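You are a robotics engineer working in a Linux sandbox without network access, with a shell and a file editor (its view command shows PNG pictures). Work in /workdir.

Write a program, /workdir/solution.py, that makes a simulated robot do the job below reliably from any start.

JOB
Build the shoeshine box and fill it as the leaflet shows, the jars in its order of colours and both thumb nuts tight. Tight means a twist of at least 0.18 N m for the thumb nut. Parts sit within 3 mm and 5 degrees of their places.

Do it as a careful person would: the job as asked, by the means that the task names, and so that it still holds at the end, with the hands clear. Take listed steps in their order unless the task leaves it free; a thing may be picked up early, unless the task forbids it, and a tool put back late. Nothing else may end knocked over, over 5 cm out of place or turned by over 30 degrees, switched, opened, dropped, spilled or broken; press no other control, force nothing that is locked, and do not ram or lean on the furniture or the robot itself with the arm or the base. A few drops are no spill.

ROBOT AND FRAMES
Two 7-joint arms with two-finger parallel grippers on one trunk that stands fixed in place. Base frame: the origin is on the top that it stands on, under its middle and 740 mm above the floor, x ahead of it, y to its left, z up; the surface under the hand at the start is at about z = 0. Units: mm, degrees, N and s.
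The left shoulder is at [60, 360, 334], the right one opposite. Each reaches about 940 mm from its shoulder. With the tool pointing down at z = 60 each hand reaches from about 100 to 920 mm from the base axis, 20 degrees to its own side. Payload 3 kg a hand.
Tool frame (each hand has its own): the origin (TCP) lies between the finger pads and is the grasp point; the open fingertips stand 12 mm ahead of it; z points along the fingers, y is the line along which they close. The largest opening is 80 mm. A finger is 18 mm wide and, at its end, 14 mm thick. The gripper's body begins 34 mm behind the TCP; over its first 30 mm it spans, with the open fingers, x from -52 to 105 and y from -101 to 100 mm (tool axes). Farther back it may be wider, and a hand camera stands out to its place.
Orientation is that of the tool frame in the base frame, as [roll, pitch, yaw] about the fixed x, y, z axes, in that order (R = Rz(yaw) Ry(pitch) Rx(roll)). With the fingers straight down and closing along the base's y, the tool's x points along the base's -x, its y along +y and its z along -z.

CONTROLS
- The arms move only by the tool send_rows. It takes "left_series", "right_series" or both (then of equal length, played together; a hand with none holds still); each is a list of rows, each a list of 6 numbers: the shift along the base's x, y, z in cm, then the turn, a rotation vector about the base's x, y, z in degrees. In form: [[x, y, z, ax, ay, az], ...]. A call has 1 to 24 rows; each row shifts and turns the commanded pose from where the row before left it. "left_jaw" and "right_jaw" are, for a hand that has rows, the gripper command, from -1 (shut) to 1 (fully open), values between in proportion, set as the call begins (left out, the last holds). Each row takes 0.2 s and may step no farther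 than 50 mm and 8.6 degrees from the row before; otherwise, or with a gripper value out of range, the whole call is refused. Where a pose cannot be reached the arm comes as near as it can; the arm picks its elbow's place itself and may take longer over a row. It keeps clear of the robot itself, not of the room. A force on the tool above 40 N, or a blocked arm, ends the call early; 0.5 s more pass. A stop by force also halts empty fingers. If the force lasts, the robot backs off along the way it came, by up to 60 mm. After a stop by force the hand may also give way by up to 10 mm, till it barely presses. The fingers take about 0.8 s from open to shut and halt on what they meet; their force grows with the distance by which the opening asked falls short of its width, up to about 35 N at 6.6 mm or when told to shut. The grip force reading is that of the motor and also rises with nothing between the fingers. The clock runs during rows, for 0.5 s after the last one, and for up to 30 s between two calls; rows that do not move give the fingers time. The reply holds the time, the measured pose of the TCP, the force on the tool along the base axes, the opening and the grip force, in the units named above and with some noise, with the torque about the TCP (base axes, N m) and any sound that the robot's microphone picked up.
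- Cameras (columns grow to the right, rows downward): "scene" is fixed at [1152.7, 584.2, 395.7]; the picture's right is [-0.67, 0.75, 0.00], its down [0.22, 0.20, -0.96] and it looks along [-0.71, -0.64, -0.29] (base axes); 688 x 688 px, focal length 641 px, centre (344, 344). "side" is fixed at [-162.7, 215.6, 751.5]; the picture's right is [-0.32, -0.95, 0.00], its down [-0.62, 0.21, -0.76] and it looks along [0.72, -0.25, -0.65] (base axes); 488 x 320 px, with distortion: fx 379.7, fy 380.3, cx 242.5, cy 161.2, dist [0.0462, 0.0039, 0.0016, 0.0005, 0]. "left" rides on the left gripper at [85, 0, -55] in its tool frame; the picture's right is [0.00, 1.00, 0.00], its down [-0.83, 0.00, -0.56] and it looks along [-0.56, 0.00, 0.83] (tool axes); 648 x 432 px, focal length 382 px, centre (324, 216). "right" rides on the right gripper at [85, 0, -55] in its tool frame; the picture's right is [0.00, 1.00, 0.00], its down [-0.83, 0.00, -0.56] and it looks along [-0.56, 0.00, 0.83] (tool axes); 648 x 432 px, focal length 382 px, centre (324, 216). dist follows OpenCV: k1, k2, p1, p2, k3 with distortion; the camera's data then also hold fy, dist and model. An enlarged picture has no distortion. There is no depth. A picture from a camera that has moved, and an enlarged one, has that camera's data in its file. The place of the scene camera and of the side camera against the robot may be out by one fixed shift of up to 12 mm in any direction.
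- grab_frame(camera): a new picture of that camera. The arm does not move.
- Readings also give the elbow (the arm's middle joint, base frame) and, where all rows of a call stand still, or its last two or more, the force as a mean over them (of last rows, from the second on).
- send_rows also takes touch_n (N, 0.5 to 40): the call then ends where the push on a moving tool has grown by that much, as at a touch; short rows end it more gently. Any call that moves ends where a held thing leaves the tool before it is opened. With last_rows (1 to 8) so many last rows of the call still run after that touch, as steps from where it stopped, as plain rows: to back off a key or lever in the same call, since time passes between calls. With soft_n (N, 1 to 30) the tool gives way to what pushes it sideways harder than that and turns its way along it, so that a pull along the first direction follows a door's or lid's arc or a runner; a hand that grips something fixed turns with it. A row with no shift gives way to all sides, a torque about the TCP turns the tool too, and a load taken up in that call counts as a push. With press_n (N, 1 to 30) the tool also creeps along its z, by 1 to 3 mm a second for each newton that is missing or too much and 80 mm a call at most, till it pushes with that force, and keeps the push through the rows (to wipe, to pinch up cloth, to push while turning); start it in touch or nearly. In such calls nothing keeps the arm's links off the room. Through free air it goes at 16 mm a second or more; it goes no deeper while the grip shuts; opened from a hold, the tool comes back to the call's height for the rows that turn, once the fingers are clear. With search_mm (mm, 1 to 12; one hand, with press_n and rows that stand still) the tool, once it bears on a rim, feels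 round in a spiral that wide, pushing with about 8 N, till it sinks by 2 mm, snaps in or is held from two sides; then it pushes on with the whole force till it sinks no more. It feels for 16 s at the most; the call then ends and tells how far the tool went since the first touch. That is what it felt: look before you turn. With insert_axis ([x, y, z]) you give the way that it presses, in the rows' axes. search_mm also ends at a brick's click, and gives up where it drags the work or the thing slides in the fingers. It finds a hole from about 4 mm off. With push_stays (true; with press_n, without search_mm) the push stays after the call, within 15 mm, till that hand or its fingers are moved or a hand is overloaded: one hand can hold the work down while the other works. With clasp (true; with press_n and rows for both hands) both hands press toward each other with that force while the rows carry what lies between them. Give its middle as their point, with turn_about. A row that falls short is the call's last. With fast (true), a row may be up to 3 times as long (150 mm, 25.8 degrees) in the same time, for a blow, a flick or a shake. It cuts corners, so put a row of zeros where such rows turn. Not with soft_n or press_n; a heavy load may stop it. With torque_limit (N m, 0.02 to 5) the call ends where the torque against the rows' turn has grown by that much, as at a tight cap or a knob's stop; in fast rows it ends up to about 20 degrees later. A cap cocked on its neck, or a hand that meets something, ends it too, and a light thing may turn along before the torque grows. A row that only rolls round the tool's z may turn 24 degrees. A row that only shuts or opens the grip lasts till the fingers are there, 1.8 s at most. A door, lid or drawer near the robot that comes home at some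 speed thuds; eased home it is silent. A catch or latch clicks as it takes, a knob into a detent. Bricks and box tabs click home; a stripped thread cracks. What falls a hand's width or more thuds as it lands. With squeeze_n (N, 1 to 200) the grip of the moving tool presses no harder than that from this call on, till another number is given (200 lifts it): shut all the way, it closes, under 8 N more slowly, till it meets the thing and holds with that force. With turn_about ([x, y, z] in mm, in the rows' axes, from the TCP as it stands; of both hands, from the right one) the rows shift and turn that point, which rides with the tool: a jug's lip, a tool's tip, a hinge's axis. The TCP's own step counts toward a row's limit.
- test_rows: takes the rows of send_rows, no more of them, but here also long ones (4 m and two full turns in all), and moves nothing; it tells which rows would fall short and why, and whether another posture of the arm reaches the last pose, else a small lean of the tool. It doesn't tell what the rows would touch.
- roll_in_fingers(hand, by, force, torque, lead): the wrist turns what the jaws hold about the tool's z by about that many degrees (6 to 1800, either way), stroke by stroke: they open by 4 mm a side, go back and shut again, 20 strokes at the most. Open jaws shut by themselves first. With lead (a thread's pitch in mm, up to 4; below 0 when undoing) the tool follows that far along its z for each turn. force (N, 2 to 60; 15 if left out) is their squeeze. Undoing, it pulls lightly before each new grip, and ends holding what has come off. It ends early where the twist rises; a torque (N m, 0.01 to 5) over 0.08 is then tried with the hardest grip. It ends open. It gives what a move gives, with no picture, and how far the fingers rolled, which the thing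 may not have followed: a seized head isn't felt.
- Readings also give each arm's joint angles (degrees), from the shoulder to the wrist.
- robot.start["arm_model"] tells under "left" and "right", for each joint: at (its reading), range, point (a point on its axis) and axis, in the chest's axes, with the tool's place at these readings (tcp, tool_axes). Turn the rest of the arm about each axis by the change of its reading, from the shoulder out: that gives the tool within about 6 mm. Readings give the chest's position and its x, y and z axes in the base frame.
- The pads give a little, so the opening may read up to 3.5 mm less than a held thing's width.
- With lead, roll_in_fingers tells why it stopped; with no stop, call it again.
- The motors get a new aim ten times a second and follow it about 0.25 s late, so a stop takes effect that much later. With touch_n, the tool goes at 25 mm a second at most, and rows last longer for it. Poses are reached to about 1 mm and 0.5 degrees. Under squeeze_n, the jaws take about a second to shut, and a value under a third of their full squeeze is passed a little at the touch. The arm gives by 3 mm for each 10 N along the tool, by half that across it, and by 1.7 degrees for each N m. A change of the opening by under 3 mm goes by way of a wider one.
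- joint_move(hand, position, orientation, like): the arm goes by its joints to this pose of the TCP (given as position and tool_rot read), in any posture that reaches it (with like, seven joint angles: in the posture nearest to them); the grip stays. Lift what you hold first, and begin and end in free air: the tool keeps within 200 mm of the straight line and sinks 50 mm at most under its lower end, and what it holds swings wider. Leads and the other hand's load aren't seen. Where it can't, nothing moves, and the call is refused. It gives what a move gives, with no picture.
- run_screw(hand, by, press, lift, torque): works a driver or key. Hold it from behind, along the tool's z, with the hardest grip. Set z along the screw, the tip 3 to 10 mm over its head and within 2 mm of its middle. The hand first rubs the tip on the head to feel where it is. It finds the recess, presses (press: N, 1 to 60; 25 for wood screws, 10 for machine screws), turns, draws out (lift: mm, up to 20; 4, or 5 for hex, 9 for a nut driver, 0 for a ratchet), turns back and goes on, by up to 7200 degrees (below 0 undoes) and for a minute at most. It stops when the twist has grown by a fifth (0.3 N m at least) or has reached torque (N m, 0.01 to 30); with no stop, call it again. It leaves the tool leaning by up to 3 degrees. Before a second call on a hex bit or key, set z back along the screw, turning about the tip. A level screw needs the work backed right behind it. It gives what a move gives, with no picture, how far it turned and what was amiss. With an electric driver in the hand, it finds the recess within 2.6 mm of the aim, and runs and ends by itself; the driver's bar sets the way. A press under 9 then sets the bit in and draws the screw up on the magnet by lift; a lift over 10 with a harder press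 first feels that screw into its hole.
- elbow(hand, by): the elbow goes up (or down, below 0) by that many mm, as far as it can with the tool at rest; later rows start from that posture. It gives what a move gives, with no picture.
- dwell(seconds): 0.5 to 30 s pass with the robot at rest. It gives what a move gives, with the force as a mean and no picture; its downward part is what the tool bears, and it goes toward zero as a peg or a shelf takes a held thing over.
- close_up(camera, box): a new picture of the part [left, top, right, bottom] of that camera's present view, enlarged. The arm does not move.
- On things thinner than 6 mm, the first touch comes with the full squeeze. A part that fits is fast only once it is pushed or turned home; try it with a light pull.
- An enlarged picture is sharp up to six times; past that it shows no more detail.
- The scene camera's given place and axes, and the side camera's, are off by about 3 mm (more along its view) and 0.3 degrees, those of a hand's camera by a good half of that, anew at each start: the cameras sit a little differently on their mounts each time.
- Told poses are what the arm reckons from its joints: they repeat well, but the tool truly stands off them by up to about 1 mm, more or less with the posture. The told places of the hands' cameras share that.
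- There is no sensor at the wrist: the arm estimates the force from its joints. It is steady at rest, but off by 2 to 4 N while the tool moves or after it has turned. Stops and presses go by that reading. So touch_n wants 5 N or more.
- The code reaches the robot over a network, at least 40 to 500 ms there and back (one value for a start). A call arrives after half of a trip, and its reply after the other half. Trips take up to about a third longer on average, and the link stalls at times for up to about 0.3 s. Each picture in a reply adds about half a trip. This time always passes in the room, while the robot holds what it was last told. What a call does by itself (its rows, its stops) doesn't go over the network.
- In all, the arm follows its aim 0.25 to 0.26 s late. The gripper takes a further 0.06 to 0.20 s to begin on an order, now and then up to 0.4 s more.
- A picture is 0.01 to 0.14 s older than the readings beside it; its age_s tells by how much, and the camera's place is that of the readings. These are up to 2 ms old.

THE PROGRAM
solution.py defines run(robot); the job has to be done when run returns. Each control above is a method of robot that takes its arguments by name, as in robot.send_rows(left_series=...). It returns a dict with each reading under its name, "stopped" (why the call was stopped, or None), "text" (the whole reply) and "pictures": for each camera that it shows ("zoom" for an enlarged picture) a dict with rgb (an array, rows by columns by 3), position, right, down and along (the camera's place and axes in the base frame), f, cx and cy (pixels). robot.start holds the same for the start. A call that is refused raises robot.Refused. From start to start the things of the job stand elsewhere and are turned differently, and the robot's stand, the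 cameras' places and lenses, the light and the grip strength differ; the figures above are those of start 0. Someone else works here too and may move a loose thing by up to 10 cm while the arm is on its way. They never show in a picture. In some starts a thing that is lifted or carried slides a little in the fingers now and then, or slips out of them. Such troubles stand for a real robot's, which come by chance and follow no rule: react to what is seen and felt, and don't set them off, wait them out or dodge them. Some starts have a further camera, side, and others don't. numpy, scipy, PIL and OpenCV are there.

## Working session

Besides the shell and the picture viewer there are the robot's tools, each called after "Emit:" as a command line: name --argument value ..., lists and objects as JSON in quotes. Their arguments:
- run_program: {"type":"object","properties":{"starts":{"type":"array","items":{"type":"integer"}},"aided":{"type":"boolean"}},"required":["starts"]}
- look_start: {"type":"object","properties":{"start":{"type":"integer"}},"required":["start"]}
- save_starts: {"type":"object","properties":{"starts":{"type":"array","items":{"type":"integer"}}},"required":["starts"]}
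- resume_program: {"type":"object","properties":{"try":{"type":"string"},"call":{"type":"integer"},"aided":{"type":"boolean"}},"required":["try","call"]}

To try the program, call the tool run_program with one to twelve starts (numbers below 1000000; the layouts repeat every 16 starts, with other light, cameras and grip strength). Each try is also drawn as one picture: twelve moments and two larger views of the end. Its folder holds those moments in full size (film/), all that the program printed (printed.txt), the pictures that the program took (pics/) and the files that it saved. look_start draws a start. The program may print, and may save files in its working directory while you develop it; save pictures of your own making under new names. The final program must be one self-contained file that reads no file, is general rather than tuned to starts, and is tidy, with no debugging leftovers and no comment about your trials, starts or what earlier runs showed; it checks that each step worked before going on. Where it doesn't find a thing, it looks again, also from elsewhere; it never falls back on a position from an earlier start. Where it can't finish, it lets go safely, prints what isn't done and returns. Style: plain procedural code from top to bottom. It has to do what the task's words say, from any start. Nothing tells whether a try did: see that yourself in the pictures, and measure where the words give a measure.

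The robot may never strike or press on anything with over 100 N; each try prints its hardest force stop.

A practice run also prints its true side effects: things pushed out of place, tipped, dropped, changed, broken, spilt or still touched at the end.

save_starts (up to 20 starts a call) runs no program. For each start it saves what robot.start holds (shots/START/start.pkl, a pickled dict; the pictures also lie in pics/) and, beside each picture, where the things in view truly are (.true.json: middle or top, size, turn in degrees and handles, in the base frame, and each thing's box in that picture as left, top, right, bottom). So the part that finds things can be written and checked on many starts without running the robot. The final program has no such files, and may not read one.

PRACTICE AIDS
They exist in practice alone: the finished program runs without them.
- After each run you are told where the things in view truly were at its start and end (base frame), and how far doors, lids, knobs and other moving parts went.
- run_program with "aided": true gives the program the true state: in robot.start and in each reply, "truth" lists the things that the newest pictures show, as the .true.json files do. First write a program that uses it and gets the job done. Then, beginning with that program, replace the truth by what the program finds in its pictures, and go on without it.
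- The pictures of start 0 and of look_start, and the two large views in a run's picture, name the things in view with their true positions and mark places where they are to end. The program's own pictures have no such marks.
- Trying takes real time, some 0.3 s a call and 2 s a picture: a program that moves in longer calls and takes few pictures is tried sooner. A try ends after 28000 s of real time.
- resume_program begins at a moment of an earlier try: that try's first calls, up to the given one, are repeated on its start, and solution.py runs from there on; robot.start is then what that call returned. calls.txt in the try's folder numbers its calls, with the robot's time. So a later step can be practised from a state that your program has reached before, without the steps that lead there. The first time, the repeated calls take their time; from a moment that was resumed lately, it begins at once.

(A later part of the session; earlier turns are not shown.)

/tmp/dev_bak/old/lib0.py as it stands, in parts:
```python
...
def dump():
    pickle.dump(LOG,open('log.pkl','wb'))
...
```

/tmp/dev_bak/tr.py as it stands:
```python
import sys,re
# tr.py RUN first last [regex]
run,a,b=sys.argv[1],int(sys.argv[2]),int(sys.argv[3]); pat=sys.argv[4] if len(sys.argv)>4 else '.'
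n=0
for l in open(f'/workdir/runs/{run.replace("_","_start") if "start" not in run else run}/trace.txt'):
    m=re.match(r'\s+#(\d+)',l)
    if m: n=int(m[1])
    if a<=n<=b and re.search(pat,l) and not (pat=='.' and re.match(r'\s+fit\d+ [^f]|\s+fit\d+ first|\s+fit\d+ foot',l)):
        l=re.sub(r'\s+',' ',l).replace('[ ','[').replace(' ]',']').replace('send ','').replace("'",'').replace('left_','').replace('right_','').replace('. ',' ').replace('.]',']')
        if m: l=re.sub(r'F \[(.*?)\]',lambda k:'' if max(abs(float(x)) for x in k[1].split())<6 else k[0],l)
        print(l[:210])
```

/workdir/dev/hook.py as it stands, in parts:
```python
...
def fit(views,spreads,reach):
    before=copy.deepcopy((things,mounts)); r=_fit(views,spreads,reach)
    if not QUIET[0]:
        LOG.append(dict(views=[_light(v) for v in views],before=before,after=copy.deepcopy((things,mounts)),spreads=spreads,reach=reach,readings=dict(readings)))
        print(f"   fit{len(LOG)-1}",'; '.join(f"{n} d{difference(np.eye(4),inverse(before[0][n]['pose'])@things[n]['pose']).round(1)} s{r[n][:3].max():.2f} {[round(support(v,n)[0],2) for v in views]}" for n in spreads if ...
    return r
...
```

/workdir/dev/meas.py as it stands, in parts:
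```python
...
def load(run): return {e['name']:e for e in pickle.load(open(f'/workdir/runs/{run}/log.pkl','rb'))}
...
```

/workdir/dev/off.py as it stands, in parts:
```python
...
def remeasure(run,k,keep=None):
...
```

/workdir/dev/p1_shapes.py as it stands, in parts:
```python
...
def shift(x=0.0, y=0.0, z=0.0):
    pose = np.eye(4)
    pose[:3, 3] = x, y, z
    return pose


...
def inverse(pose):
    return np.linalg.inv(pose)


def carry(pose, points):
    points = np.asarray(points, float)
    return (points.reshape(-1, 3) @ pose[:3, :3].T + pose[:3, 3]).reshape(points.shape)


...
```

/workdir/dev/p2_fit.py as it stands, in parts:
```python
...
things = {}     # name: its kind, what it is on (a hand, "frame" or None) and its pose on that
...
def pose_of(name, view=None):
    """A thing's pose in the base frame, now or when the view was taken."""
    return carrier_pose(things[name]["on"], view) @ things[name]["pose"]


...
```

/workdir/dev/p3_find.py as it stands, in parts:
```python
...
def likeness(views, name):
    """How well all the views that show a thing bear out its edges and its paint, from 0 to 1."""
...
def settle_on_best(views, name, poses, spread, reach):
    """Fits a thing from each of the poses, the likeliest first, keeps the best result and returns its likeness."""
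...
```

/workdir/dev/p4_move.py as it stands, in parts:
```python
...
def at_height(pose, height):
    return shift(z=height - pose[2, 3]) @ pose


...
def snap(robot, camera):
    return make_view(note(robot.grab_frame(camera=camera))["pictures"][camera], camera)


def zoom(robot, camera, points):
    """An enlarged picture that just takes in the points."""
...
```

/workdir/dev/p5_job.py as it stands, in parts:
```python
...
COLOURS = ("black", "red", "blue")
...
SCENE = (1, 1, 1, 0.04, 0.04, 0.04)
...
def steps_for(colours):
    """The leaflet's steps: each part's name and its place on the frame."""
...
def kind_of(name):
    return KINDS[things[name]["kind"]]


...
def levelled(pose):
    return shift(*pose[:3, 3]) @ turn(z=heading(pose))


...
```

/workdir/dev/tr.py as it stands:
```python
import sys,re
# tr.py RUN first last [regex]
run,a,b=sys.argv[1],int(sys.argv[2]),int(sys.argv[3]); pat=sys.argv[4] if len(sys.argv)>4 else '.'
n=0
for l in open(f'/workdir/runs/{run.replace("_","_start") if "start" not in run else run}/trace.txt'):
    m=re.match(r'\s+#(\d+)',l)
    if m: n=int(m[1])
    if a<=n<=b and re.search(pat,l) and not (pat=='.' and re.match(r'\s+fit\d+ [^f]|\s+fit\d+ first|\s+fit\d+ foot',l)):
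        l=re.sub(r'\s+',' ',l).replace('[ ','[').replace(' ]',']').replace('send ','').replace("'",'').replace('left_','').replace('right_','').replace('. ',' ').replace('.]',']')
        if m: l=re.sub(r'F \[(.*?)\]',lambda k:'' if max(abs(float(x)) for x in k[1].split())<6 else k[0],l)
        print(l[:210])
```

Emit:
run_program --starts '[31,32,33,34,35,36,37,38,39,40,41,42]'

```text
start 31: the program ran to its end; ended at 1003 s after 507 calls; force stops 0; side effects: none; picture: runs/016_start31/film.png
truly, at the start (base frame, mm): shine box frame middle [488.0, -86.0, 81.0], turned 89.0 degrees; side panel middle [500.0, -403.0, 34.0], turned 90.0 degrees; end panel middle [412.0, -403.0, 70.0], turned 90.0 degrees; dauber middle [385.0, 272.0, 61.0], turned -90.0 degrees; side panel middle [456.0, -403.0, 34.0], turned 90.0 degrees; end panel middle [368.0, -403.0, 70.0], turned 90.0 degrees; dauber middle [385.0, 327.0, 61.0], turned -90.0 degrees; jar holder middle [637.0, 217.0, 17.0], turned 90.0 degrees; brush holder middle [551.0, 217.0, 17.0], turned 90.0 degrees; black shoe cream jar middle [468.0, 217.0, 33.0], turned -90.0 degrees; red shoe cream jar middle [468.0, 302.0, 33.0], turned -90.0 degrees; blue shoe cream jar middle [468.0, 132.0, 33.0], turned -90.0 degrees; buffing brush middle [385.0, 157.0, 29.0], turned 90.0 degrees; top bar middle [560.0, -403.0, 23.0], turned 90.0 degrees; footrest middle [637.0, -448.0, 28.0], turned 90.0 degrees; thumb nut middle [637.0, -341.0, 16.0], turned -90.0 degrees
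truly, at the end (base frame, mm): shine box frame middle [488.0, -85.0, 81.0], turned 90.0 degrees; side panel middle [563.0, -86.0, 39.0], turned 90.0 degrees; end panel middle [490.0, 44.0, 75.0], turned 0.0 degrees; dauber middle [453.0, 0.0, 66.0], turned -136.0 degrees; side panel middle [413.0, -85.0, 39.0], turned 90.0 degrees; end panel middle [487.0, -214.0, 75.0], turned 0.0 degrees; dauber middle [452.0, -170.0, 66.0], turned 164.0 degrees; jar holder middle [524.0, -86.0, 22.0], turned 90.0 degrees; brush holder middle [453.0, -85.0, 22.0], turned 90.0 degrees; black shoe cream jar middle [522.0, -155.0, 38.0], turned -101.0 degrees; red shoe cream jar middle [524.0, -86.0, 38.0], turned -28.0 degrees; blue shoe cream jar middle [525.0, -18.0, 38.0], turned -73.0 degrees; buffing brush middle [454.0, -85.0, 34.0], turned 90.0 degrees; top bar middle [489.0, -85.0, 142.0], turned 90.0 degrees; footrest middle [488.0, -84.0, 153.0], turned 90.0 degrees; thumb nut middle [489.0, 27.0, 160.0], turned 129.0 degrees
last: ['footrest'] #47 take(jar holder); #54 locate(jar holder); #278 sway; #389 sway; #390 sway; #396 sits(top bar)[-0.3 0.6 10.1 -1.2 0. 0. ]; #399 sits(top bar)[-0.3 0.7 10.1 -1.2 0. 0.1]; #447 sway

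start 32: the program ran to its end; ended at 773 s after 446 calls; force stops 0; side effects: none; picture: runs/016_start32/film.png
truly, at the start (base frame, mm): shine box frame middle [500.0, -93.0, 81.0], turned 90.0 degrees; side panel middle [500.0, -403.0, 34.0], turned 90.0 degrees; end panel middle [412.0, -403.0, 70.0], turned 90.0 degrees; dauber middle [369.0, 276.0, 61.0], turned -91.0 degrees; side panel middle [456.0, -403.0, 34.0], turned 90.0 degrees; end panel middle [368.0, -403.0, 70.0], turned 90.0 degrees; dauber middle [370.0, 331.0, 61.0], turned -91.0 degrees; jar holder middle [621.0, 218.0, 17.0], turned 89.0 degrees; brush holder middle [535.0, 219.0, 17.0], turned 89.0 degrees; black shoe cream jar middle [452.0, 220.0, 33.0], turned -91.0 degrees; red shoe cream jar middle [453.0, 305.0, 33.0], turned -91.0 degrees; blue shoe cream jar middle [450.0, 135.0, 33.0], turned -91.0 degrees; buffing brush middle [368.0, 161.0, 29.0], turned 89.0 degrees; top bar middle [560.0, -403.0, 23.0], turned 90.0 degrees; footrest middle [637.0, -448.0, 28.0], turned 90.0 degrees; thumb nut middle [637.0, -341.0, 16.0], turned -90.0 degrees
truly, at the end (base frame, mm): shine box frame middle [503.0, -93.0, 81.0], turned 90.0 degrees; side panel middle [578.0, -93.0, 39.0], turned 90.0 degrees; end panel middle [503.0, 36.0, 75.0], turned 0.0 degrees; dauber middle [468.0, -179.0, 66.0], turned 164.0 degrees; side panel middle [428.0, -94.0, 39.0], turned 90.0 degrees; end panel middle [502.0, -222.0, 75.0], turned 0.0 degrees; dauber middle [467.0, -9.0, 66.0], turned -137.0 degrees; jar holder middle [539.0, -94.0, 22.0], turned 90.0 degrees; brush holder middle [467.0, -94.0, 22.0], turned 90.0 degrees; black shoe cream jar middle [539.0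, -162.0, 38.0], turned -105.0 degrees; red shoe cream jar middle [540.0, -94.0, 38.0], turned -29.0 degrees; blue shoe cream jar middle [539.0, -26.0, 38.0], turned -104.0 degrees; buffing brush middle [468.0, -94.0, 34.0], turned 91.0 degrees; top bar middle [560.0, -403.0, 23.0], turned 90.0 degrees; footrest middle [637.0, -448.0, 28.0], turned 90.0 degrees; thumb nut middle [637.0, -341.0, 16.0], turned -90.0 degrees
last: ['second side panel'] #47 take(jar holder); #54 locate(jar holder); jar holder grip1; brush grip9; #343 slid second side panel; #351 slid second side panel; #355 sway; #359 slid second side panel; #364 sway; #368 slid second side panel; #376 sway; #377 LOST; #377 put(second side panel); #384 locate(second side panel); #392 take(second side panel); #399 locate(second side panel); #407 take(second side panel); #414 locat

start 33: the program ran to its end; ended at 901 s after 453 calls; force stops 0; side effects: none; picture: runs/016_start33/film.png
truly, at the start (base frame, mm): shine box frame middle [480.0, -88.0, 81.0], turned 89.0 degrees; side panel middle [500.0, -403.0, 34.0], turned 90.0 degrees; end panel middle [412.0, -403.0, 70.0], turned 90.0 degrees; dauber middle [361.0, 272.0, 61.0], turned -88.0 degrees; side panel middle [456.0, -403.0, 34.0], turned 90.0 degrees; end panel middle [368.0, -403.0, 70.0], turned 90.0 degrees; dauber middle [359.0, 327.0, 61.0], turned -88.0 degrees; jar holder middle [615.0, 226.0, 17.0], turned 92.0 degrees; brush holder middle [529.0, 223.0, 17.0], turned 92.0 degrees; black shoe cream jar middle [446.0, 220.0, 33.0], turned -88.0 degrees; red shoe cream jar middle [443.0, 305.0, 33.0], turned -88.0 degrees; blue shoe cream jar middle [449.0, 135.0, 33.0], turned -88.0 degrees; buffing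 brush middle [365.0, 158.0, 29.0], turned 92.0 degrees; top bar middle [560.0, -403.0, 23.0], turned 90.0 degrees; footrest middle [637.0, -448.0, 28.0], turned 90.0 degrees; thumb nut middle [637.0, -341.0, 16.0], turned -90.0 degrees
truly, at the end (base frame, mm): shine box frame middle [482.0, -88.0, 81.0], turned 89.0 degrees; side panel middle [557.0, -89.0, 39.0], turned 89.0 degrees; end panel middle [485.0, 42.0, 75.0], turned -1.0 degrees; dauber middle [448.0, -3.0, 66.0], turned -134.0 degrees; side panel middle [407.0, -86.0, 39.0], turned 89.0 degrees; end panel middle [480.0, -217.0, 75.0], turned -1.0 degrees; dauber middle [445.0, -172.0, 66.0], turned 165.0 degrees; jar holder middle [518.0, -89.0, 22.0], turned 89.0 degrees; brush holder middle [447.0, -87.0, 22.0], turned 89.0 degrees; black shoe cream jar middle [516.0, -158.0, 38.0], turned -102.0 degrees; red shoe cream jar middle [519.0, -90.0, 38.0], turned -41.0 degrees; blue shoe cream jar middle [520.0, -22.0, 38.0], turned -104.0 degrees; buffing brush middle [448.0, -87.0, 34.0], turned 89.0 degrees; top bar middle [482.0, -87.0, 142.0], turned 89.0 degrees; footrest middle [482.0, -87.0, 153.0], turned 89.0 degrees; thumb nut middle [480.0, -200.0, 161.0], turned 129.0 degrees
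last: ['footrest'] #394 sway

start 34: the program ran to its end; ended at 860 s after 483 calls; force stops 0; side effects: none; picture: runs/016_start34/film.png
truly, at the start (base frame, mm): shine box frame middle [500.0, -93.0, 81.0], turned 90.0 degrees; side panel middle [500.0, -403.0, 34.0], turned 90.0 degrees; end panel middle [412.0, -403.0, 70.0], turned 90.0 degrees; dauber middle [389.0, 262.0, 61.0], turned -86.0 degrees; side panel middle [456.0, -403.0, 34.0], turned 90.0 degrees; end panel middle [368.0, -403.0, 70.0], turned 90.0 degrees; dauber middle [385.0, 316.0, 61.0], turned -86.0 degrees; jar holder middle [644.0, 225.0, 17.0], turned 94.0 degrees; brush holder middle [559.0, 219.0, 17.0], turned 94.0 degrees; black shoe cream jar middle [476.0, 213.0, 33.0], turned -86.0 degrees; red shoe cream jar middle [470.0, 298.0, 33.0], turned -86.0 degrees; blue shoe cream jar middle [482.0, 128.0, 33.0], turned -86.0 degrees; buffing brush middle [397.0, 147.0, 29.0], turned 94.0 degrees; top bar middle [560.0, -403.0, 23.0], turned 90.0 degrees; footrest middle [637.0, -448.0, 28.0], turned 90.0 degrees; thumb nut middle [637.0, -341.0, 16.0], turned -90.0 degrees
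truly, at the end (base frame, mm): shine box frame middle [503.0, -94.0, 81.0], turned 89.0 degrees; side panel middle [578.0, -93.0, 39.0], turned 89.0 degrees; end panel middle [504.0, 36.0, 75.0], turned -1.0 degrees; dauber middle [467.0, -178.0, 66.0], turned 169.0 degrees; side panel middle [428.0, -93.0, 39.0], turned 90.0 degrees; end panel middle [502.0, -222.0, 75.0], turned 0.0 degrees; dauber middle [468.0, -9.0, 66.0], turned -132.0 degrees; jar holder middle [538.0, -95.0, 22.0], turned 89.0 degrees; brush holder middle [467.0, -94.0, 22.0], turned 89.0 degrees; black shoe cream jar middle [537.0, -163.0, 38.0], turned -98.0 degrees; red shoe cream jar middle [539.0, -95.0, 38.0], turned -41.0 degrees; blue shoe cream jar middle [540.0, -27.0, 38.0], turned -69.0 degrees; buffing brush middle [468.0, -93.0, 34.0], turned 90.0 degrees; top bar middle [503.0, -93.0, 142.0], turned 89.0 degrees; footrest middle [503.0, -94.0, 153.0], turned 89.0 degrees; thumb nut middle [502.0, -206.0, 161.0], turned 130.0 degrees
last: ['footrest'] #267 sway; #275 sway; #329 slid first side panel; #334 sway; #364 slid second side panel; #369 sway

start 35: the program ran to its end; ended at 942 s after 452 calls; force stops 0; side effects: none; picture: runs/016_start35/film.png
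truly, at the start (base frame, mm): shine box frame middle [474.0, -86.0, 81.0], turned 85.0 degrees; side panel middle [500.0, -403.0, 34.0], turned 90.0 degrees; end panel middle [412.0, -403.0, 70.0], turned 90.0 degrees; dauber middle [385.0, 272.0, 61.0], turned -90.0 degrees; side panel middle [456.0, -403.0, 34.0], turned 90.0 degrees; end panel middle [368.0, -403.0, 70.0], turned 90.0 degrees; dauber middle [385.0, 327.0, 61.0], turned -90.0 degrees; jar holder middle [637.0, 217.0, 17.0], turned 90.0 degrees; brush holder middle [551.0, 217.0, 17.0], turned 90.0 degrees; black shoe cream jar middle [468.0, 217.0, 33.0], turned -90.0 degrees; red shoe cream jar middle [468.0, 302.0, 33.0], turned -90.0 degrees; blue shoe cream jar middle [468.0, 132.0, 33.0], turned -90.0 degrees; buffing brush middle [385.0, 157.0, 29.0], turned 90.0 degrees; top bar middle [560.0, -403.0, 23.0], turned 90.0 degrees; footrest middle [637.0, -448.0, 28.0], turned 90.0 degrees; thumb nut middle [637.0, -341.0, 16.0], turned -90.0 degrees
truly, at the end (base frame, mm): shine box frame middle [460.0, -151.0, 81.0], turned 93.0 degrees; side panel middle [534.0, -149.0, 39.0], turned 93.0 degrees; end panel middle [454.0, -22.0, 75.0], turned 3.0 degrees; dauber middle [416.0, -68.0, 66.0], turned -143.0 degrees; side panel middle [384.0, -156.0, 39.0], turned 93.0 degrees; end panel middle [466.0, -280.0, 75.0], turned 3.0 degrees; dauber middle [428.0, -241.0, 66.0], turned 173.0 degrees; jar holder middle [496.0, -150.0, 22.0], turned 92.0 degrees; brush holder middle [424.0, -152.0, 22.0], turned 93.0 degrees; black shoe cream jar middle [498.0, -218.0, 38.0], turned -100.0 degrees; red shoe cream jar middle [496.0, -150.0, 38.0], turned -22.0 degrees; blue shoe cream jar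 middle [492.0, -82.0, 38.0], turned -68.0 degrees; buffing brush middle [424.0, -153.0, 34.0], turned 93.0 degrees; top bar middle [564.0, -430.0, 23.0], turned 92.0 degrees; footrest middle [642.0, -466.0, 28.0], turned 92.0 degrees; thumb nut middle [636.0, -358.0, 16.0], turned -87.0 degrees
last: ['top bar'] #66 sway; #74 sway; #83 sway; #90 sway; #347 sits(first side panel)[ 2.3 -1.1 4.1 0.7 -0.8 -0. ]; #374 sway; #375 sway; #389 take(top bar); #395 locate(top bar); #403 take(top bar); #409 locate(top bar); #417 take(top bar); #423 locate(top bar); #431 take(top bar); #437 locate(top bar); #445 take(top bar); #451 locate(top bar)

start 36: the program ran to its end; ended at 855 s after 449 calls; force stops 0; side effects: none; picture: runs/016_start36/film.png
truly, at the start (base frame, mm): shine box frame middle [478.0, -88.0, 81.0], turned 90.0 degrees; side panel middle [500.0, -403.0, 34.0], turned 90.0 degrees; end panel middle [412.0, -403.0, 70.0], turned 90.0 degrees; dauber middle [385.0, 272.0, 61.0], turned -90.0 degrees; side panel middle [456.0, -403.0, 34.0], turned 90.0 degrees; end panel middle [368.0, -403.0, 70.0], turned 90.0 degrees; dauber middle [385.0, 327.0, 61.0], turned -90.0 degrees; jar holder middle [637.0, 217.0, 17.0], turned 90.0 degrees; brush holder middle [551.0, 217.0, 17.0], turned 90.0 degrees; black shoe cream jar middle [468.0, 217.0, 33.0], turned -90.0 degrees; red shoe cream jar middle [468.0, 302.0, 33.0], turned -90.0 degrees; blue shoe cream jar middle [468.0, 132.0, 33.0], turned -90.0 degrees; buffing brush middle [385.0, 157.0, 29.0], turned 90.0 degrees; top bar middle [560.0, -403.0, 23.0], turned 90.0 degrees; footrest middle [637.0, -448.0, 28.0], turned 90.0 degrees; thumb nut middle [637.0, -341.0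, 16.0], turned -90.0 degrees
truly, at the end (base frame, mm): shine box frame middle [481.0, -88.0, 81.0], turned 90.0 degrees; side panel middle [556.0, -89.0, 39.0], turned 90.0 degrees; end panel middle [482.0, 41.0, 75.0], turned 0.0 degrees; dauber middle [446.0, -4.0, 66.0], turned -135.0 degrees; side panel middle [405.0, -89.0, 39.0], turned 90.0 degrees; end panel middle [480.0, -217.0, 75.0], turned 0.0 degrees; dauber middle [445.0, -174.0, 66.0], turned 166.0 degrees; jar holder middle [516.0, -89.0, 22.0], turned 90.0 degrees; brush holder middle [445.0, -88.0, 22.0], turned 90.0 degrees; black shoe cream jar middle [515.0, -158.0, 38.0], turned -101.0 degrees; red shoe cream jar middle [517.0, -90.0, 38.0], turned -28.0 degrees; blue shoe cream jar middle [517.0, -21.0, 38.0], turned -58.0 degrees; buffing brush middle [446.0, -88.0, 34.0], turned 90.0 degrees; top bar middle [481.0, -89.0, 142.0], turned 90.0 degrees; footrest middle [481.0, -89.0, 153.0], turned 90.0 degrees; thumb nut middle [481.0, 24.0, 160.0], turned 130.0 degrees
last: ['footrest'] #339 sway; #340 sway; #366 sway

start 37: the program ran to its end; ended at 857 s after 473 calls; force stops 0; side effects: none; picture: runs/016_start37/film.png
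truly, at the start (base frame, mm): shine box frame middle [500.0, -93.0, 81.0], turned 90.0 degrees; side panel middle [500.0, -403.0, 34.0], turned 90.0 degrees; end panel middle [412.0, -403.0, 70.0], turned 90.0 degrees; dauber middle [385.0, 272.0, 61.0], turned -90.0 degrees; side panel middle [456.0, -403.0, 34.0], turned 90.0 degrees; end panel middle [368.0, -403.0, 70.0], turned 90.0 degrees; dauber middle [385.0, 327.0, 61.0], turned -90.0 degrees; jar holder middle [637.0, 217.0, 17.0], turned 90.0 degrees; brush holder middle [551.0, 217.0, 17.0], turned 90.0 degrees; black shoe cream jar middle [468.0, 217.0, 33.0], turned -90.0 degrees; red shoe cream jar middle [468.0, 302.0, 33.0], turned -90.0 degrees; blue shoe cream jar middle [468.0, 132.0, 33.0], turned -90.0 degrees; buffing brush middle [385.0, 157.0, 29.0], turned 90.0 degrees; top bar middle [560.0, -403.0, 23.0], turned 90.0 degrees; footrest middle [637.0, -448.0, 28.0], turned 90.0 degrees; thumb nut middle [637.0, -341.0, 16.0], turned -90.0 degrees
truly, at the end (base frame, mm): shine box frame middle [500.0, -95.0, 81.0], turned 90.0 degrees; side panel middle [575.0, -95.0, 39.0], turned 90.0 degrees; end panel middle [501.0, 34.0, 75.0], turned 0.0 degrees; dauber middle [465.0, -10.0, 66.0], turned -136.0 degrees; side panel middle [425.0, -94.0, 39.0], turned 90.0 degrees; end panel middle [500.0, -224.0, 75.0], turned 0.0 degrees; dauber middle [464.0, -181.0, 66.0], turned 165.0 degrees; jar holder middle [536.0, -96.0, 22.0], turned 90.0 degrees; brush holder middle [465.0, -95.0, 22.0], turned 90.0 degrees; black shoe cream jar middle [535.0, -164.0, 38.0], turned -100.0 degrees; red shoe cream jar middle [536.0, -96.0, 38.0], turned -30.0 degrees; blue shoe cream jar middle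 [536.0, -28.0, 38.0], turned -87.0 degrees; buffing brush middle [466.0, -96.0, 34.0], turned 90.0 degrees; top bar middle [500.0, -95.0, 142.0], turned 90.0 degrees; footrest middle [500.0, -95.0, 153.0], turned 90.0 degrees; thumb nut middle [500.0, -207.0, 161.0], turned 131.0 degrees
last: ['footrest'] #63 sway; #68 sway; #274 sway; #333 sway

start 38: the program ran to its end; ended at 853 s after 445 calls; force stops 0; side effects: none; picture: runs/016_start38/film.png
truly, at the start (base frame, mm): shine box frame middle [500.0, -93.0, 81.0], turned 90.0 degrees; side panel middle [500.0, -403.0, 34.0], turned 90.0 degrees; end panel middle [412.0, -403.0, 70.0], turned 90.0 degrees; dauber middle [379.0, 270.0, 61.0], turned -91.0 degrees; side panel middle [456.0, -403.0, 34.0], turned 90.0 degrees; end panel middle [368.0, -403.0, 70.0], turned 90.0 degrees; dauber middle [380.0, 325.0, 61.0], turned -91.0 degrees; jar holder middle [631.0, 212.0, 17.0], turned 89.0 degrees; brush holder middle [545.0, 213.0, 17.0], turned 89.0 degrees; black shoe cream jar middle [462.0, 214.0, 33.0], turned -91.0 degrees; red shoe cream jar middle [463.0, 299.0, 33.0], turned -91.0 degrees; blue shoe cream jar middle [461.0, 129.0, 33.0], turned -91.0 degrees; buffing brush middle [378.0, 155.0, 29.0], turned 89.0 degrees; top bar middle [560.0, -403.0, 23.0], turned 90.0 degrees; footrest middle [637.0, -448.0, 28.0], turned 90.0 degrees; thumb nut middle [637.0, -341.0, 16.0], turned -90.0 degrees
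truly, at the end (base frame, mm): shine box frame middle [503.0, -93.0, 81.0], turned 89.0 degrees; side panel middle [578.0, -94.0, 39.0], turned 89.0 degrees; end panel middle [505.0, 36.0, 75.0], turned -1.0 degrees; dauber middle [469.0, -8.0, 66.0], turned -138.0 degrees; side panel middle [429.0, -92.0, 39.0], turned 89.0 degrees; end panel middle [502.0, -222.0, 75.0], turned -1.0 degrees; dauber middle [467.0, -178.0, 66.0], turned 164.0 degrees; jar holder middle [539.0, -94.0, 22.0], turned 89.0 degrees; brush holder middle [468.0, -93.0, 22.0], turned 89.0 degrees; black shoe cream jar middle [538.0, -163.0, 38.0], turned -102.0 degrees; red shoe cream jar middle [539.0, -95.0, 38.0], turned -29.0 degrees; blue shoe cream jar middle [540.0, -26.0, 38.0], turned -104.0 degrees; buffing brush middle [469.0, -92.0, 34.0], turned 89.0 degrees; top bar middle [504.0, -92.0, 142.0], turned 90.0 degrees; footrest middle [504.0, -92.0, 153.0], turned 89.0 degrees; thumb nut middle [502.0, -205.0, 161.0], turned 130.0 degrees
last: ['footrest']

start 39: the program ran to its end; ended at 911 s after 489 calls; force stops 0; side effects: none; picture: runs/016_start39/film.png
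truly, at the start (base frame, mm): shine box frame middle [500.0, -93.0, 81.0], turned 90.0 degrees; side panel middle [500.0, -403.0, 34.0], turned 90.0 degrees; end panel middle [412.0, -403.0, 70.0], turned 90.0 degrees; dauber middle [375.0, 267.0, 61.0], turned -87.0 degrees; side panel middle [456.0, -403.0, 34.0], turned 90.0 degrees; end panel middle [368.0, -403.0, 70.0], turned 90.0 degrees; dauber middle [372.0, 322.0, 61.0], turned -87.0 degrees; jar holder middle [630.0, 225.0, 17.0], turned 93.0 degrees; brush holder middle [544.0, 221.0, 17.0], turned 93.0 degrees; black shoe cream jar middle [461.0, 217.0, 33.0], turned -87.0 degrees; red shoe cream jar middle [456.0, 302.0, 33.0], turned -87.0 degrees; blue shoe cream jar middle [465.0, 132.0, 33.0], turned -87.0 degrees; buffing brush middle [381.0, 153.0, 29.0], turned 93.0 degrees; top bar middle [560.0, -403.0, 23.0], turned 90.0 degrees; footrest middle [637.0, -448.0, 28.0], turned 90.0 degrees; thumb nut middle [637.0, -341.0, 16.0], turned -90.0 degrees
truly, at the end (base frame, mm): shine box frame middle [503.0, -93.0, 81.0], turned 90.0 degrees; side panel middle [578.0, -93.0, 39.0], turned 90.0 degrees; end panel middle [504.0, 36.0, 75.0], turned 0.0 degrees; dauber middle [468.0, -9.0, 66.0], turned -133.0 degrees; side panel middle [428.0, -93.0, 39.0], turned 90.0 degrees; end panel middle [503.0, -222.0, 75.0], turned 0.0 degrees; dauber middle [468.0, -178.0, 66.0], turned 167.0 degrees; jar holder middle [539.0, -93.0, 22.0], turned 90.0 degrees; brush holder middle [468.0, -93.0, 22.0], turned 90.0 degrees; black shoe cream jar middle [538.0, -161.0, 38.0], turned -98.0 degrees; red shoe cream jar middle [539.0, -93.0, 38.0], turned -27.0 degrees; blue shoe cream jar middle [539.0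, -25.0, 38.0], turned -83.0 degrees; buffing brush middle [469.0, -92.0, 34.0], turned 90.0 degrees; top bar middle [504.0, -92.0, 142.0], turned 90.0 degrees; footrest middle [504.0, -92.0, 153.0], turned 89.0 degrees; thumb nut middle [503.0, -205.0, 161.0], turned 130.0 degrees
last: ['footrest'] #126 slid red jar; #266 sway; #349 sway; #350 sway; #376 sway; #377 sway; #407 sway; #414 sway; #448 sway; #455 sway

start 40: the program ran to its end; ended at 871 s after 461 calls; force stops 0; side effects: none; picture: runs/016_start40/film.png
truly, at the start (base frame, mm): shine box frame middle [492.0, -89.0, 81.0], turned 88.0 degrees; side panel middle [498.0, -452.0, 34.0], turned 89.0 degrees; end panel middle [410.0, -450.0, 70.0], turned 89.0 degrees; dauber middle [384.0, 275.0, 61.0], turned -91.0 degrees; side panel middle [454.0, -451.0, 34.0], turned 89.0 degrees; end panel middle [366.0, -449.0, 70.0], turned 89.0 degrees; dauber middle [385.0, 330.0, 61.0], turned -91.0 degrees; jar holder middle [635.0, 215.0, 17.0], turned 89.0 degrees; brush holder middle [549.0, 217.0, 17.0], turned 89.0 degrees; black shoe cream jar middle [466.0, 219.0, 33.0], turned -91.0 degrees; red shoe cream jar middle [467.0, 304.0, 33.0], turned -91.0 degrees; blue shoe cream jar middle [464.0, 134.0, 33.0], turned -91.0 degrees; buffing brush middle [381.0, 160.0, 29.0], turned 89.0 degrees; top bar middle [558.0, -453.0, 23.0], turned 89.0 degrees; footrest middle [634.0, -499.0, 28.0], turned 89.0 degrees; thumb nut middle [636.0, -392.0, 16.0], turned -91.0 degrees
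truly, at the end (base frame, mm): shine box frame middle [492.0, -89.0, 81.0], turned 88.0 degrees; side panel middle [567.0, -93.0, 39.0], turned 88.0 degrees; end panel middle [498.0, 40.0, 75.0], turned -2.0 degrees; dauber middle [460.0, -4.0, 66.0], turned -139.0 degrees; side panel middle [417.0, -87.0, 39.0], turned 88.0 degrees; end panel middle [487.0, -218.0, 75.0], turned -2.0 degrees; dauber middle [453.0, -173.0, 66.0], turned 162.0 degrees; jar holder middle [528.0, -91.0, 22.0], turned 88.0 degrees; brush holder middle [457.0, -88.0, 22.0], turned 88.0 degrees; black shoe cream jar middle [524.0, -159.0, 38.0], turned -105.0 degrees; red shoe cream jar middle [528.0, -91.0, 38.0], turned -31.0 degrees; blue shoe cream jar middle [530.0, -23.0, 38.0], turned -91.0 degrees; buffing brush middle [458.0, -88.0, 34.0], turned 88.0 degrees; top bar middle [493.0, -88.0, 142.0], turned 88.0 degrees; footrest middle [493.0, -88.0, 153.0], turned 88.0 degrees; thumb nut middle [496.0, 23.0, 160.0], turned 126.0 degrees
last: ['footrest'] #229 slid second dauber; #404 take(second nut); #411 locate(second nut)

start 41: the program ran to its end; ended at 846 s after 492 calls; force stops 0; side effects: none; picture: runs/016_start41/film.png
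truly, at the start (base frame, mm): shine box frame middle [485.0, -92.0, 81.0], turned 90.0 degrees; side panel middle [498.0, -423.0, 34.0], turned 89.0 degrees; end panel middle [410.0, -423.0, 70.0], turned 89.0 degrees; dauber middle [385.0, 272.0, 61.0], turned -90.0 degrees; side panel middle [454.0, -423.0, 34.0], turned 89.0 degrees; end panel middle [366.0, -422.0, 70.0], turned 89.0 degrees; dauber middle [385.0, 327.0, 61.0], turned -90.0 degrees; jar holder middle [637.0, 217.0, 17.0], turned 90.0 degrees; brush holder middle [551.0, 217.0, 17.0], turned 90.0 degrees; black shoe cream jar middle [468.0, 217.0, 33.0], turned -90.0 degrees; red shoe cream jar middle [468.0, 302.0, 33.0], turned -90.0 degrees; blue shoe cream jar middle [468.0, 132.0, 33.0], turned -90.0 degrees; buffing brush middle [385.0, 157.0, 29.0], turned 90.0 degrees; top bar middle [558.0, -424.0, 23.0], turned 89.0 degrees; footrest middle [635.0, -470.0, 28.0], turned 89.0 degrees; thumb nut middle [636.0, -363.0, 16.0], turned -91.0 degrees
truly, at the end (base frame, mm): shine box frame middle [488.0, -91.0, 81.0], turned 89.0 degrees; side panel middle [563.0, -92.0, 39.0], turned 89.0 degrees; end panel middle [490.0, 38.0, 75.0], turned -1.0 degrees; dauber middle [454.0, -6.0, 66.0], turned -136.0 degrees; side panel middle [413.0, -90.0, 39.0], turned 89.0 degrees; end panel middle [487.0, -220.0, 75.0], turned -1.0 degrees; dauber middle [451.0, -176.0, 66.0], turned 165.0 degrees; jar holder middle [524.0, -92.0, 22.0], turned 89.0 degrees; brush holder middle [453.0, -90.0, 22.0], turned 89.0 degrees; black shoe cream jar middle [523.0, -160.0, 38.0], turned -101.0 degrees; red shoe cream jar middle [523.0, -92.0, 38.0], turned -104.0 degrees; blue shoe cream jar middle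 [525.0, -24.0, 38.0], turned -73.0 degrees; buffing brush middle [454.0, -90.0, 34.0], turned 89.0 degrees; top bar middle [489.0, -90.0, 142.0], turned 89.0 degrees; footrest middle [489.0, -90.0, 153.0], turned 89.0 degrees; thumb nut middle [489.0, 21.0, 160.0], turned 129.0 degrees
last: ['footrest'] #67 sway; #135 take(red jar); #142 locate(red jar); #367 sway; #368 sway; #426 sway; #458 sway

start 42: the program ran to its end; ended at 1056 s after 463 calls; force stops 0; side effects: none; picture: runs/016_start42/film.png
truly, at the start (base frame, mm): shine box frame middle [489.0, -89.0, 81.0], turned 90.0 degrees; side panel middle [500.0, -403.0, 34.0], turned 90.0 degrees; end panel middle [412.0, -403.0, 70.0], turned 90.0 degrees; dauber middle [383.0, 270.0, 61.0], turned -92.0 degrees; side panel middle [456.0, -403.0, 34.0], turned 90.0 degrees; end panel middle [368.0, -403.0, 70.0], turned 90.0 degrees; dauber middle [385.0, 325.0, 61.0], turned -92.0 degrees; jar holder middle [633.0, 206.0, 17.0], turned 88.0 degrees; brush holder middle [547.0, 209.0, 17.0], turned 88.0 degrees; black shoe cream jar middle [464.0, 212.0, 33.0], turned -92.0 degrees; red shoe cream jar middle [467.0, 297.0, 33.0], turned -92.0 degrees; blue shoe cream jar middle [461.0, 127.0, 33.0], turned -92.0 degrees; buffing brush middle [379.0, 155.0, 29.0], turned 88.0 degrees; top bar middle [560.0, -403.0, 23.0], turned 90.0 degrees; footrest middle [637.0, -448.0, 28.0], turned 90.0 degrees; thumb nut middle [637.0, -341.0, 16.0], turned -90.0 degrees
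truly, at the end (base frame, mm): shine box frame middle [489.0, -89.0, 81.0], turned 90.0 degrees; side panel middle [565.0, -90.0, 39.0], turned 90.0 degrees; end panel middle [490.0, 40.0, 75.0], turned 0.0 degrees; dauber middle [454.0, -175.0, 66.0], turned 162.0 degrees; side panel middle [415.0, -90.0, 39.0], turned 90.0 degrees; end panel middle [489.0, -218.0, 75.0], turned 0.0 degrees; dauber middle [454.0, -5.0, 66.0], turned -136.0 degrees; jar holder middle [525.0, -90.0, 22.0], turned 90.0 degrees; brush holder middle [454.0, -90.0, 22.0], turned 90.0 degrees; black shoe cream jar middle [524.0, -158.0, 38.0], turned -104.0 degrees; red shoe cream jar middle [525.0, -90.0, 38.0], turned -32.0 degrees; blue shoe cream jar middle [525.0, -22.0, 38.0], turned -60.0 degrees; buffing brush middle [455.0, -90.0, 34.0], turned 90.0 degrees; top bar middle [489.0, -89.0, 142.0], turned 90.0 degrees; footrest middle [489.0, -90.0, 153.0], turned 90.0 degrees; thumb nut middle [489.0, -201.0, 161.0], turned 100.0 degrees
last: ['footrest'] brush grip9; #271 sway
```

```bash
cd /workdir/dev; python3 tr.py 016_35 54 76 | grep -v 'measure' | cut -c1-150; echo;  python3 tr.py 016_35 362 392 | grep -v 'measure' | cut -c1-170
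```

```text
 #55 127s l17 [510 -62.5 44.2] [-179.6 -0.5 85]  w 56.0 E220 
 fit25 frame d[0.2 -0.1 -0 -0 0 -0.1] s0.32 [0.74] 
 best26 jar holder on left L=0.55 d[-0.2 -0.6 -0.6 -0.1 -0.4 0.3] at [507 -90 29] lean 1 
 #58 132s l1 [510 -61.4 39.9] [-179.3 0.2 84.6]  w 56.0 E222 
 #59 133s l1 [509.7 -61.7 40.1] [-179.9 0.3 84.5]  w 56.0 E221 
 #60 135s l6 {touch_n: 10} [509.9 -62.2 39] [-179.8 0.3 84.5]  w 56.0 E221 stopped in row 4 (left hand) touch 
 fit28 frame d[-0 0.1 -0 -0 -0 -0] s0.34 [0.74] 
 best29 jar holder on left L=0.66 d[-0 -0 -0 -0.1 -0.1 0] at [507 -90 25] lean 0 
 #63 140s l2 [509.6 -61.9 44.1] [-179.3 0.1 84.5]  w 56.0 E223 
 fit31 frame d[-0.1 -0 -0 -0 0 0] s0.32 [0.75] 
 best32 jar holder on left L=0.61 d[-0 -0 -0 -0 0 0] at [507 -90 30] lean 1 
 #66 145s l1 [509.4 -62.2 40.1] [-179.8 0.3 84.5]  w 56.0 E221 
 #67 148s l24 {touch_n: 10} [510.4 -61.5 38.1] [-179.7 0.5 84.3]  w 56.0 E222 stopped in row 12 (left hand) touch 
 fit34 frame d[0 0 -0 -0 -0 -0] s0.34 [0.75] 
 best35 jar holder on left L=0.62 d[0 -0.1 -0 0.1 -0.1 0.1] at [508 -90 24] lean 0 
 #70 154s l2 [510.2 -62 44.6] [-179.7 0.4 84.4]  w 56.0 E223 
 fit37 frame d[-0.1 -0 -0 0 0 0] s0.32 [0.74] 
 best38 jar holder on left L=0.60 d[-0 0 0 0 0.1 -0] at [507 -90 30] lean 0 
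 #73 158s l1 [508.8 -62.1 39.6] [-179.3 -0.2 84.4]  w 56.0 E221 
 #74 160s l1 [509.9 -62.4 40.3] [-179.8 -0.1 84.4]  w 56.0 E221 
 #75 163s l24 {touch_n: 10} [511.1 -61.6 35.7] [-179.5 0 84.6]  w 56.0 E220 stopped in row 11 (left hand) touch 
 fit40 frame d[-0.2 0.8 -0 -0 -0 0.1] s0.34 [0.75] 
 best41 jar holder on left L=0.62 d[0 0 0.2 0 0.3 0] at [508 -90 21] lean 0 

 #363 757s r8 [539 -145.1 115.2] [-179 -20.3 -95.6]  w 5.8 E-274 
 fit248 frame d[-0 0.1 -0 0 0 -0.1] s0.25 [0.79] 
 fit249 frame d[1 -0.3 -1.8 0 0.1 -0.1] s0.12 [0.68, 0.77] 
 best250 second side panel on right L=0.69 d[0.3 -0.3 -1.1 0.5 -0.2 0.5] at [544 -97 73] lean 1 
 #366 763s r1 [539.3 -144 111.6] [-179.5 -20.2 -95.9]  w 5.8 E-273 
 #367 764s r1 [539.3 -144 111.3] [-179.5 -20.2 -95.9]  w 5.8 E-273 
 #368 765s r1 [538.5 -144 111.1] [179.9 -20.1 -95.2]  w 5.8 E-273 
 #369 766s r1 [539.4 -144.2 111.5] [-179.6 -19.9 -95.8]  w 5.8 E-274 
 #370 767s r1 [539.3 -144.3 111.1] [-179.6 -19.9 -95.8]  w 5.8 E-273 
 #371 769s r5 {touch_n: 10} [539.1 -144.5 98.6] [-179.7 -19.9 -95.7]  w 5.8 E-271 
 fit252 frame d[-0 0 0 -0 -0 0] s0.25 [0.79] 
 fit253 frame d[0 -0.1 -0.8 0 0.1 -0] s0.12 [0.66, 0.78] 
 best254 second side panel on right L=0.71 d[0.1 0.3 0.3 0.4 -0.4 0] at [544 -96 57] lean 0 
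 #374 778s r15 {touch_n: 10} [539.3 -144.3 69.8] [-179.7 -20 -95.6]  w 5.8 E-260 stopped in row 14 (right hand) touch 
 #375 780s r17 {touch_n: 10} [539.5 -144.3 68.3] [-179.9 -20 -95.7]  w 5.8 E-259 stopped in row 7 (right hand) touch 
 #376 784s r14 {touch_n: 10} [539.3 -144.6 61] [-179.9 -19.8 -95.5]  w 5.8 E-258 
 > put(right,second side panel)=True 
 #377 785s r2 {jaw: -0.76} [540.4 -145.4 61] [-179.9 -19.8 -95.5]  w 9.4 E-258 
 #378 788s r6 [540.1 -145.5 106.3] [-179.9 -19.8 -95.6]  w 9.5 E-270 
 #379 789s r5 [495 -140.8 106.2] [-179.9 -19.8 -95.5]  w 9.5 E-274 
 fit256 frame d[-0.1 -0 -0 0 0 0] s0.25 [0.78] 
 fit257 frame d[-0 0.9 -1.1 0.1 0.1 -0.1] s0.09 [0.34, 0.78] 
 best258 second side panel on frame L=0.55 d[0.7 0.6 -6.2 -0.2 -0.2 -0] at [543 -97 13] lean 0 
 > sits(second side panel)=True[1 0.3 0.1 -0.2 0.1 0] 
== top bar after call 381 
 > plan right grip 1 in 0.2s 
 #382 796s r13 {jaw: 0.45} [518.9 -385 171.1] [180 -19.9 -90.3]  w 57.6 E-356 heard: thud 
 #384 798s r2 [558.4 -383 170.6] [179.9 -20 -89.8]  w 57.6 E-350 
 #385 800s r5 [558.4 -384.4 71.3] [-179.6 -20.2 -90]  w 57.6 E-339 
 best260 top bar on None L=0.40 d[1.1 4 -0.6 0.2 -0 2.7] at [563 -405 16] lean 0 
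 #387 804s r15 {touch_n: 10} [561.6 -384.5 36.9] [-179.9 -20.2 -87.5]  w 57.6 E-330 stopped in row 14 (right hand) touch 
 #388 806s r2 {jaw: 0.45} [561.7 -384.6 37] [-179.8 -20.2 -87.5]  w 57.6 E-330 
 #389 808s r6 [561.1 -385.2 81.6] [-179.7 -20.2 -87.5]  w 57.6 E-338 
 > take(right,top bar)=False 
 #391 813s r22 {jaw: 1.0} [647.1 -443.4 316.4] [170.5 -41.6 -174.1]  w 79.6 E-378 
```

View /workdir/runs/016_start35/film.png

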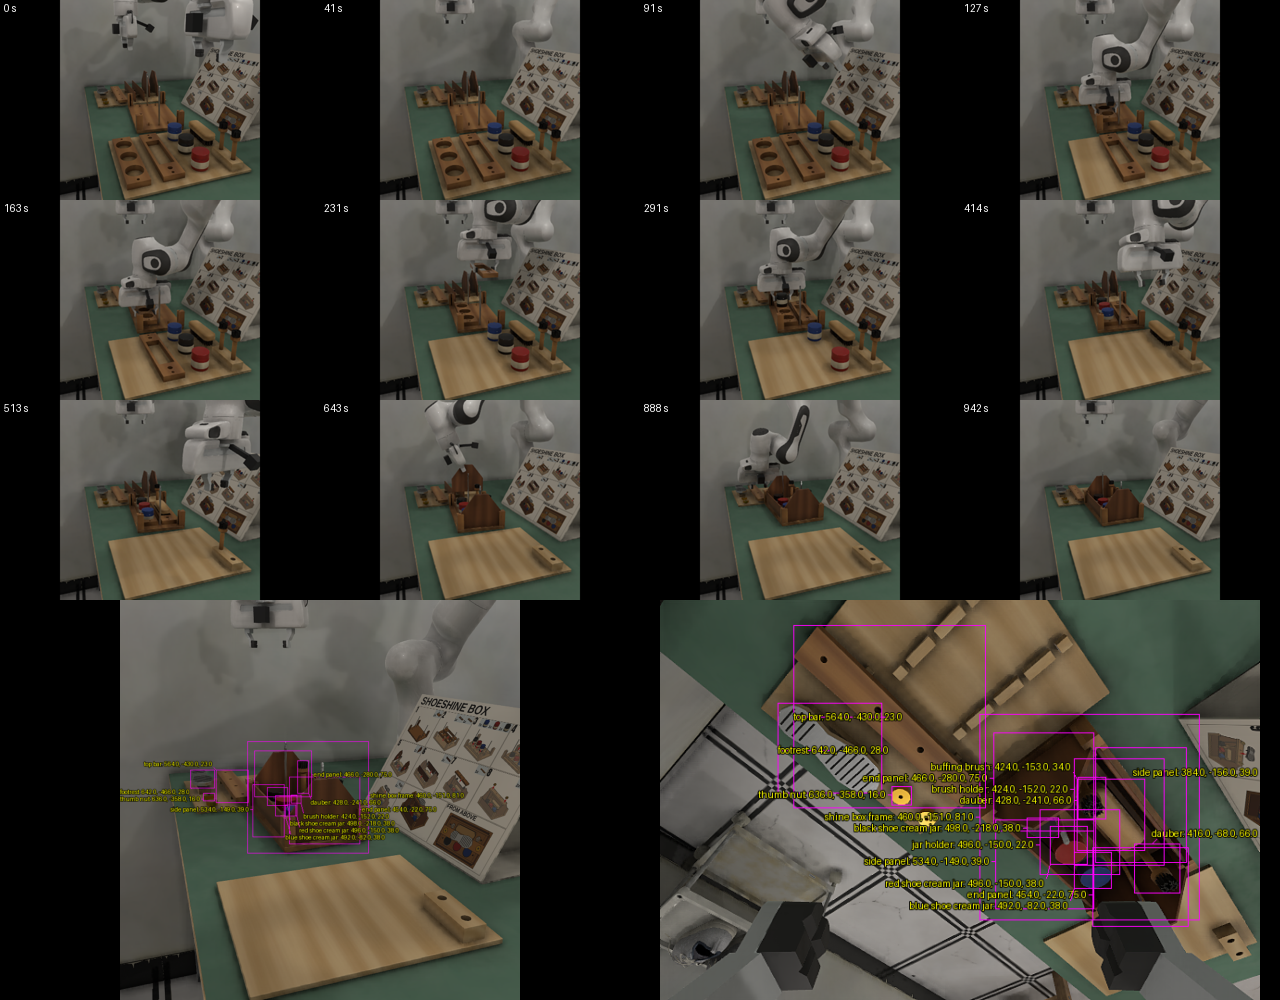

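```bash
cd /workdir/dev; export OMP_NUM_THREADS=1 OPENBLAS_NUM_THREADS=1
cat > t_acc.py <<'E'
# t_acc.py VARIANT.py out runs...: misalignment that a variant of measure() sees at each first insertion attempt
exec(open('/workdir/dev/off.py').read())
import re
_sl=slid_poses
def slid_poses(h,n): return _sl(h,n)[:1]
exec(open(sys.argv[1]).read())
def attempts(run):
    L=open(f'../runs/{run}/trace.txt').read().split('== ')[1:]
    for blk in L:
        ks=[]; T=None; ok=None
        for l in blk.split('\n'):
            m=re.match(r'\s+best(\d+) .* on (left|right)',l)
            if m and T is None: ks.append(int(m[1]))
            elif m and ok is None: k3=int(m[1]); ok=True
            m=re.match(r"\s+#\d+ \d+s send [lr]\d+ (\{.*\})? ?\[(.*?)\] \[(.*?)\]",l)
            if m and ks and T is None and 'touch_n' in l:
                T=shift(*map(float,m[2].split())); T[:3,:3]=Rotation.from_euler('xyz',list(map(float,m[3].split())),degrees=True).as_matrix()
            elif m and ok: 
                ok=bool(m[1]); break
        if T is not None and ok is not None: yield ks,T,ok
out=[]
for run in sys.argv[3:]:
    for ks,T,ok in attempts(run):
        keep=None
        for k in ks:
            V,n,s=remeasure(run,k,keep); keep=copy.deepcopy((things,mounts))
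        place=dict(steps_for(COLOURS))[n]; P=inverse(pose_of('frame')@place)@T@things[n]['pose']
        e=carry(P,kind_of(n)['ends'])[:,:2]; e=e[np.argsort(e[:,0])]-kind_of(n)['ends'][:,:2]
        out.append((run[-2:],ks[-1],n,ok,s,e))
pickle.dump(out,open(sys.argv[2],'wb'))
E
cat > t_accs.py <<'E'
import pickle,sys,numpy as np
np.set_printoptions(suppress=True,precision=1,linewidth=200)
O=[pickle.load(open(f,'rb')) for f in sys.argv[1:]]
for kind in ['jar holder','brush holder','jar','brush','dauber','end panel','side panel','top bar','nut','footrest']:
    print(kind,[(r[0],r[1]) for r in O[0] if r[2].endswith(kind) and not r[3]])
    for o in O:
        o=[r for r in o if r[2].endswith(kind)]; m=lambda r:np.linalg.norm(r[5],axis=1).max()
        g=np.array([m(r) for r in o if r[3]]); L=np.array([r[4] for r in o])
        print(f'  L {L.min():.2f} {L.mean():.2f} ok {g.mean():.1f} {g.max():.1f} bias',np.mean([r[5].mean(0) for r in o if r[3]],0),'fail',np.array([m(r) for r in o if not r[3]]))
E
echo > /tmp/v0.py
cat > /tmp/v1.py <<'E'
FRAME=(2,2,1,.2,.2,.5); SCENE=(2,2,2,.05,.05,.05)
def measure(robot, hand, name, guesses, spread):
    views = [snap(robot, hand), zoom(robot, "scene", 0)]
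    fit(views[1:], {"frame": (2, 2, 0.1, 0.05, 0.05, 0.5)}, 6)
    both = {"frame": FRAME, "scene": SCENE}
    things["frame"]["pose"] = at_height(levelled(pose_of("frame")), 0.5 * pose_of("frame")[2, 3])
    fit(views, both, 4)
    settle_on_best(views, name, guesses, spread, 5)
    fit(views, {name: spread, **both}, 3)
    return likeness(views, name)
E
R=$(cd ../runs; ls -d 016_*)
time (python3 t_acc.py /tmp/v0.py /tmp/a0 $R & python3 t_acc.py /tmp/v1.py /tmp/a1 $R; wait); python3 t_accs.py /tmp/a0 /tmp/a1
```

```text
jar holder [('35', 26), ('37', 26), ('41', 25)]
  L 0.56 0.78 ok 0.7 1.2 bias [-0.3 -0.2] fail [0.3 0.8 1.3]
  L 0.69 0.87 ok 0.9 1.3 bias [-0.2  0.2] fail [9.4 3.1 2.1]
brush holder []
  L 0.83 0.87 ok 0.8 1.8 bias [-0.4 -0.3] fail []
  L 0.51 0.84 ok 1.2 6.9 bias [ 0.3 -0.3] fail []
jar []
  L 0.40 0.78 ok 0.5 1.1 bias [-0.1 -0.2] fail []
  L 0.42 0.78 ok 0.5 1.1 bias [-0.1 -0.2] fail []
brush []
  L 0.80 0.86 ok 0.7 1.4 bias [-0.4 -0.3] fail []
  L 0.79 0.86 ok 0.7 1.4 bias [-0.4 -0.3] fail []
dauber []
  L 0.66 0.76 ok 0.9 6.6 bias [-0.  -0.5] fail []
  L 0.66 0.76 ok 0.9 6.6 bias [-0.  -0.5] fail []
end panel [('31', 168), ('34', 167), ('37', 174), ('39', 168), ('42', 168)]
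  L 0.59 0.70 ok 0.5 1.0 bias [0.2 0.2] fail [0.7 0.5 0.6 0.9 0.7]
  L 0.58 0.71 ok 0.6 1.0 bias [0.2 0.2] fail [0.7 0.6 0.7 0.9 0.7]
side panel [('32', 223), ('34', 219), ('34', 245), ('37', 218)]
  L 0.24 0.64 ok 0.5 0.9 bias [-0.1  0.1] fail [2.5 4.8 0.4 1.1]
  L 0.25 0.64 ok 0.5 1.4 bias [-0.   0.1] fail [2.6 4.7 0.4 1.2]
top bar []
  L 0.84 0.90 ok 0.6 1.0 bias [-0.1  0. ] fail []
  L 0.87 0.90 ok 0.6 1.1 bias [-0.1 -0. ] fail []
nut [('31', 288), ('33', 258), ('39', 266), ('39', 300), ('41', 264), ('41', 290)]
  L 0.78 0.83 ok 0.4 0.7 bias [-0.   0.2] fail [0.1 0.2 0.5 0.2 0.4 0.5]
  L 0.78 0.83 ok 0.4 0.7 bias [0.  0.2] fail [0.1 0.2 0.3 0.2 0.4 0.5]
footrest []
  L 0.68 0.75 ok 0.5 0.8 bias [ 0.3 -0.1] fail []
  L 0.67 0.75 ok 0.5 0.8 bias [ 0.3 -0.1] fail []
real	5m32.158s
user	10m34.559s
sys	0m1.969s
```

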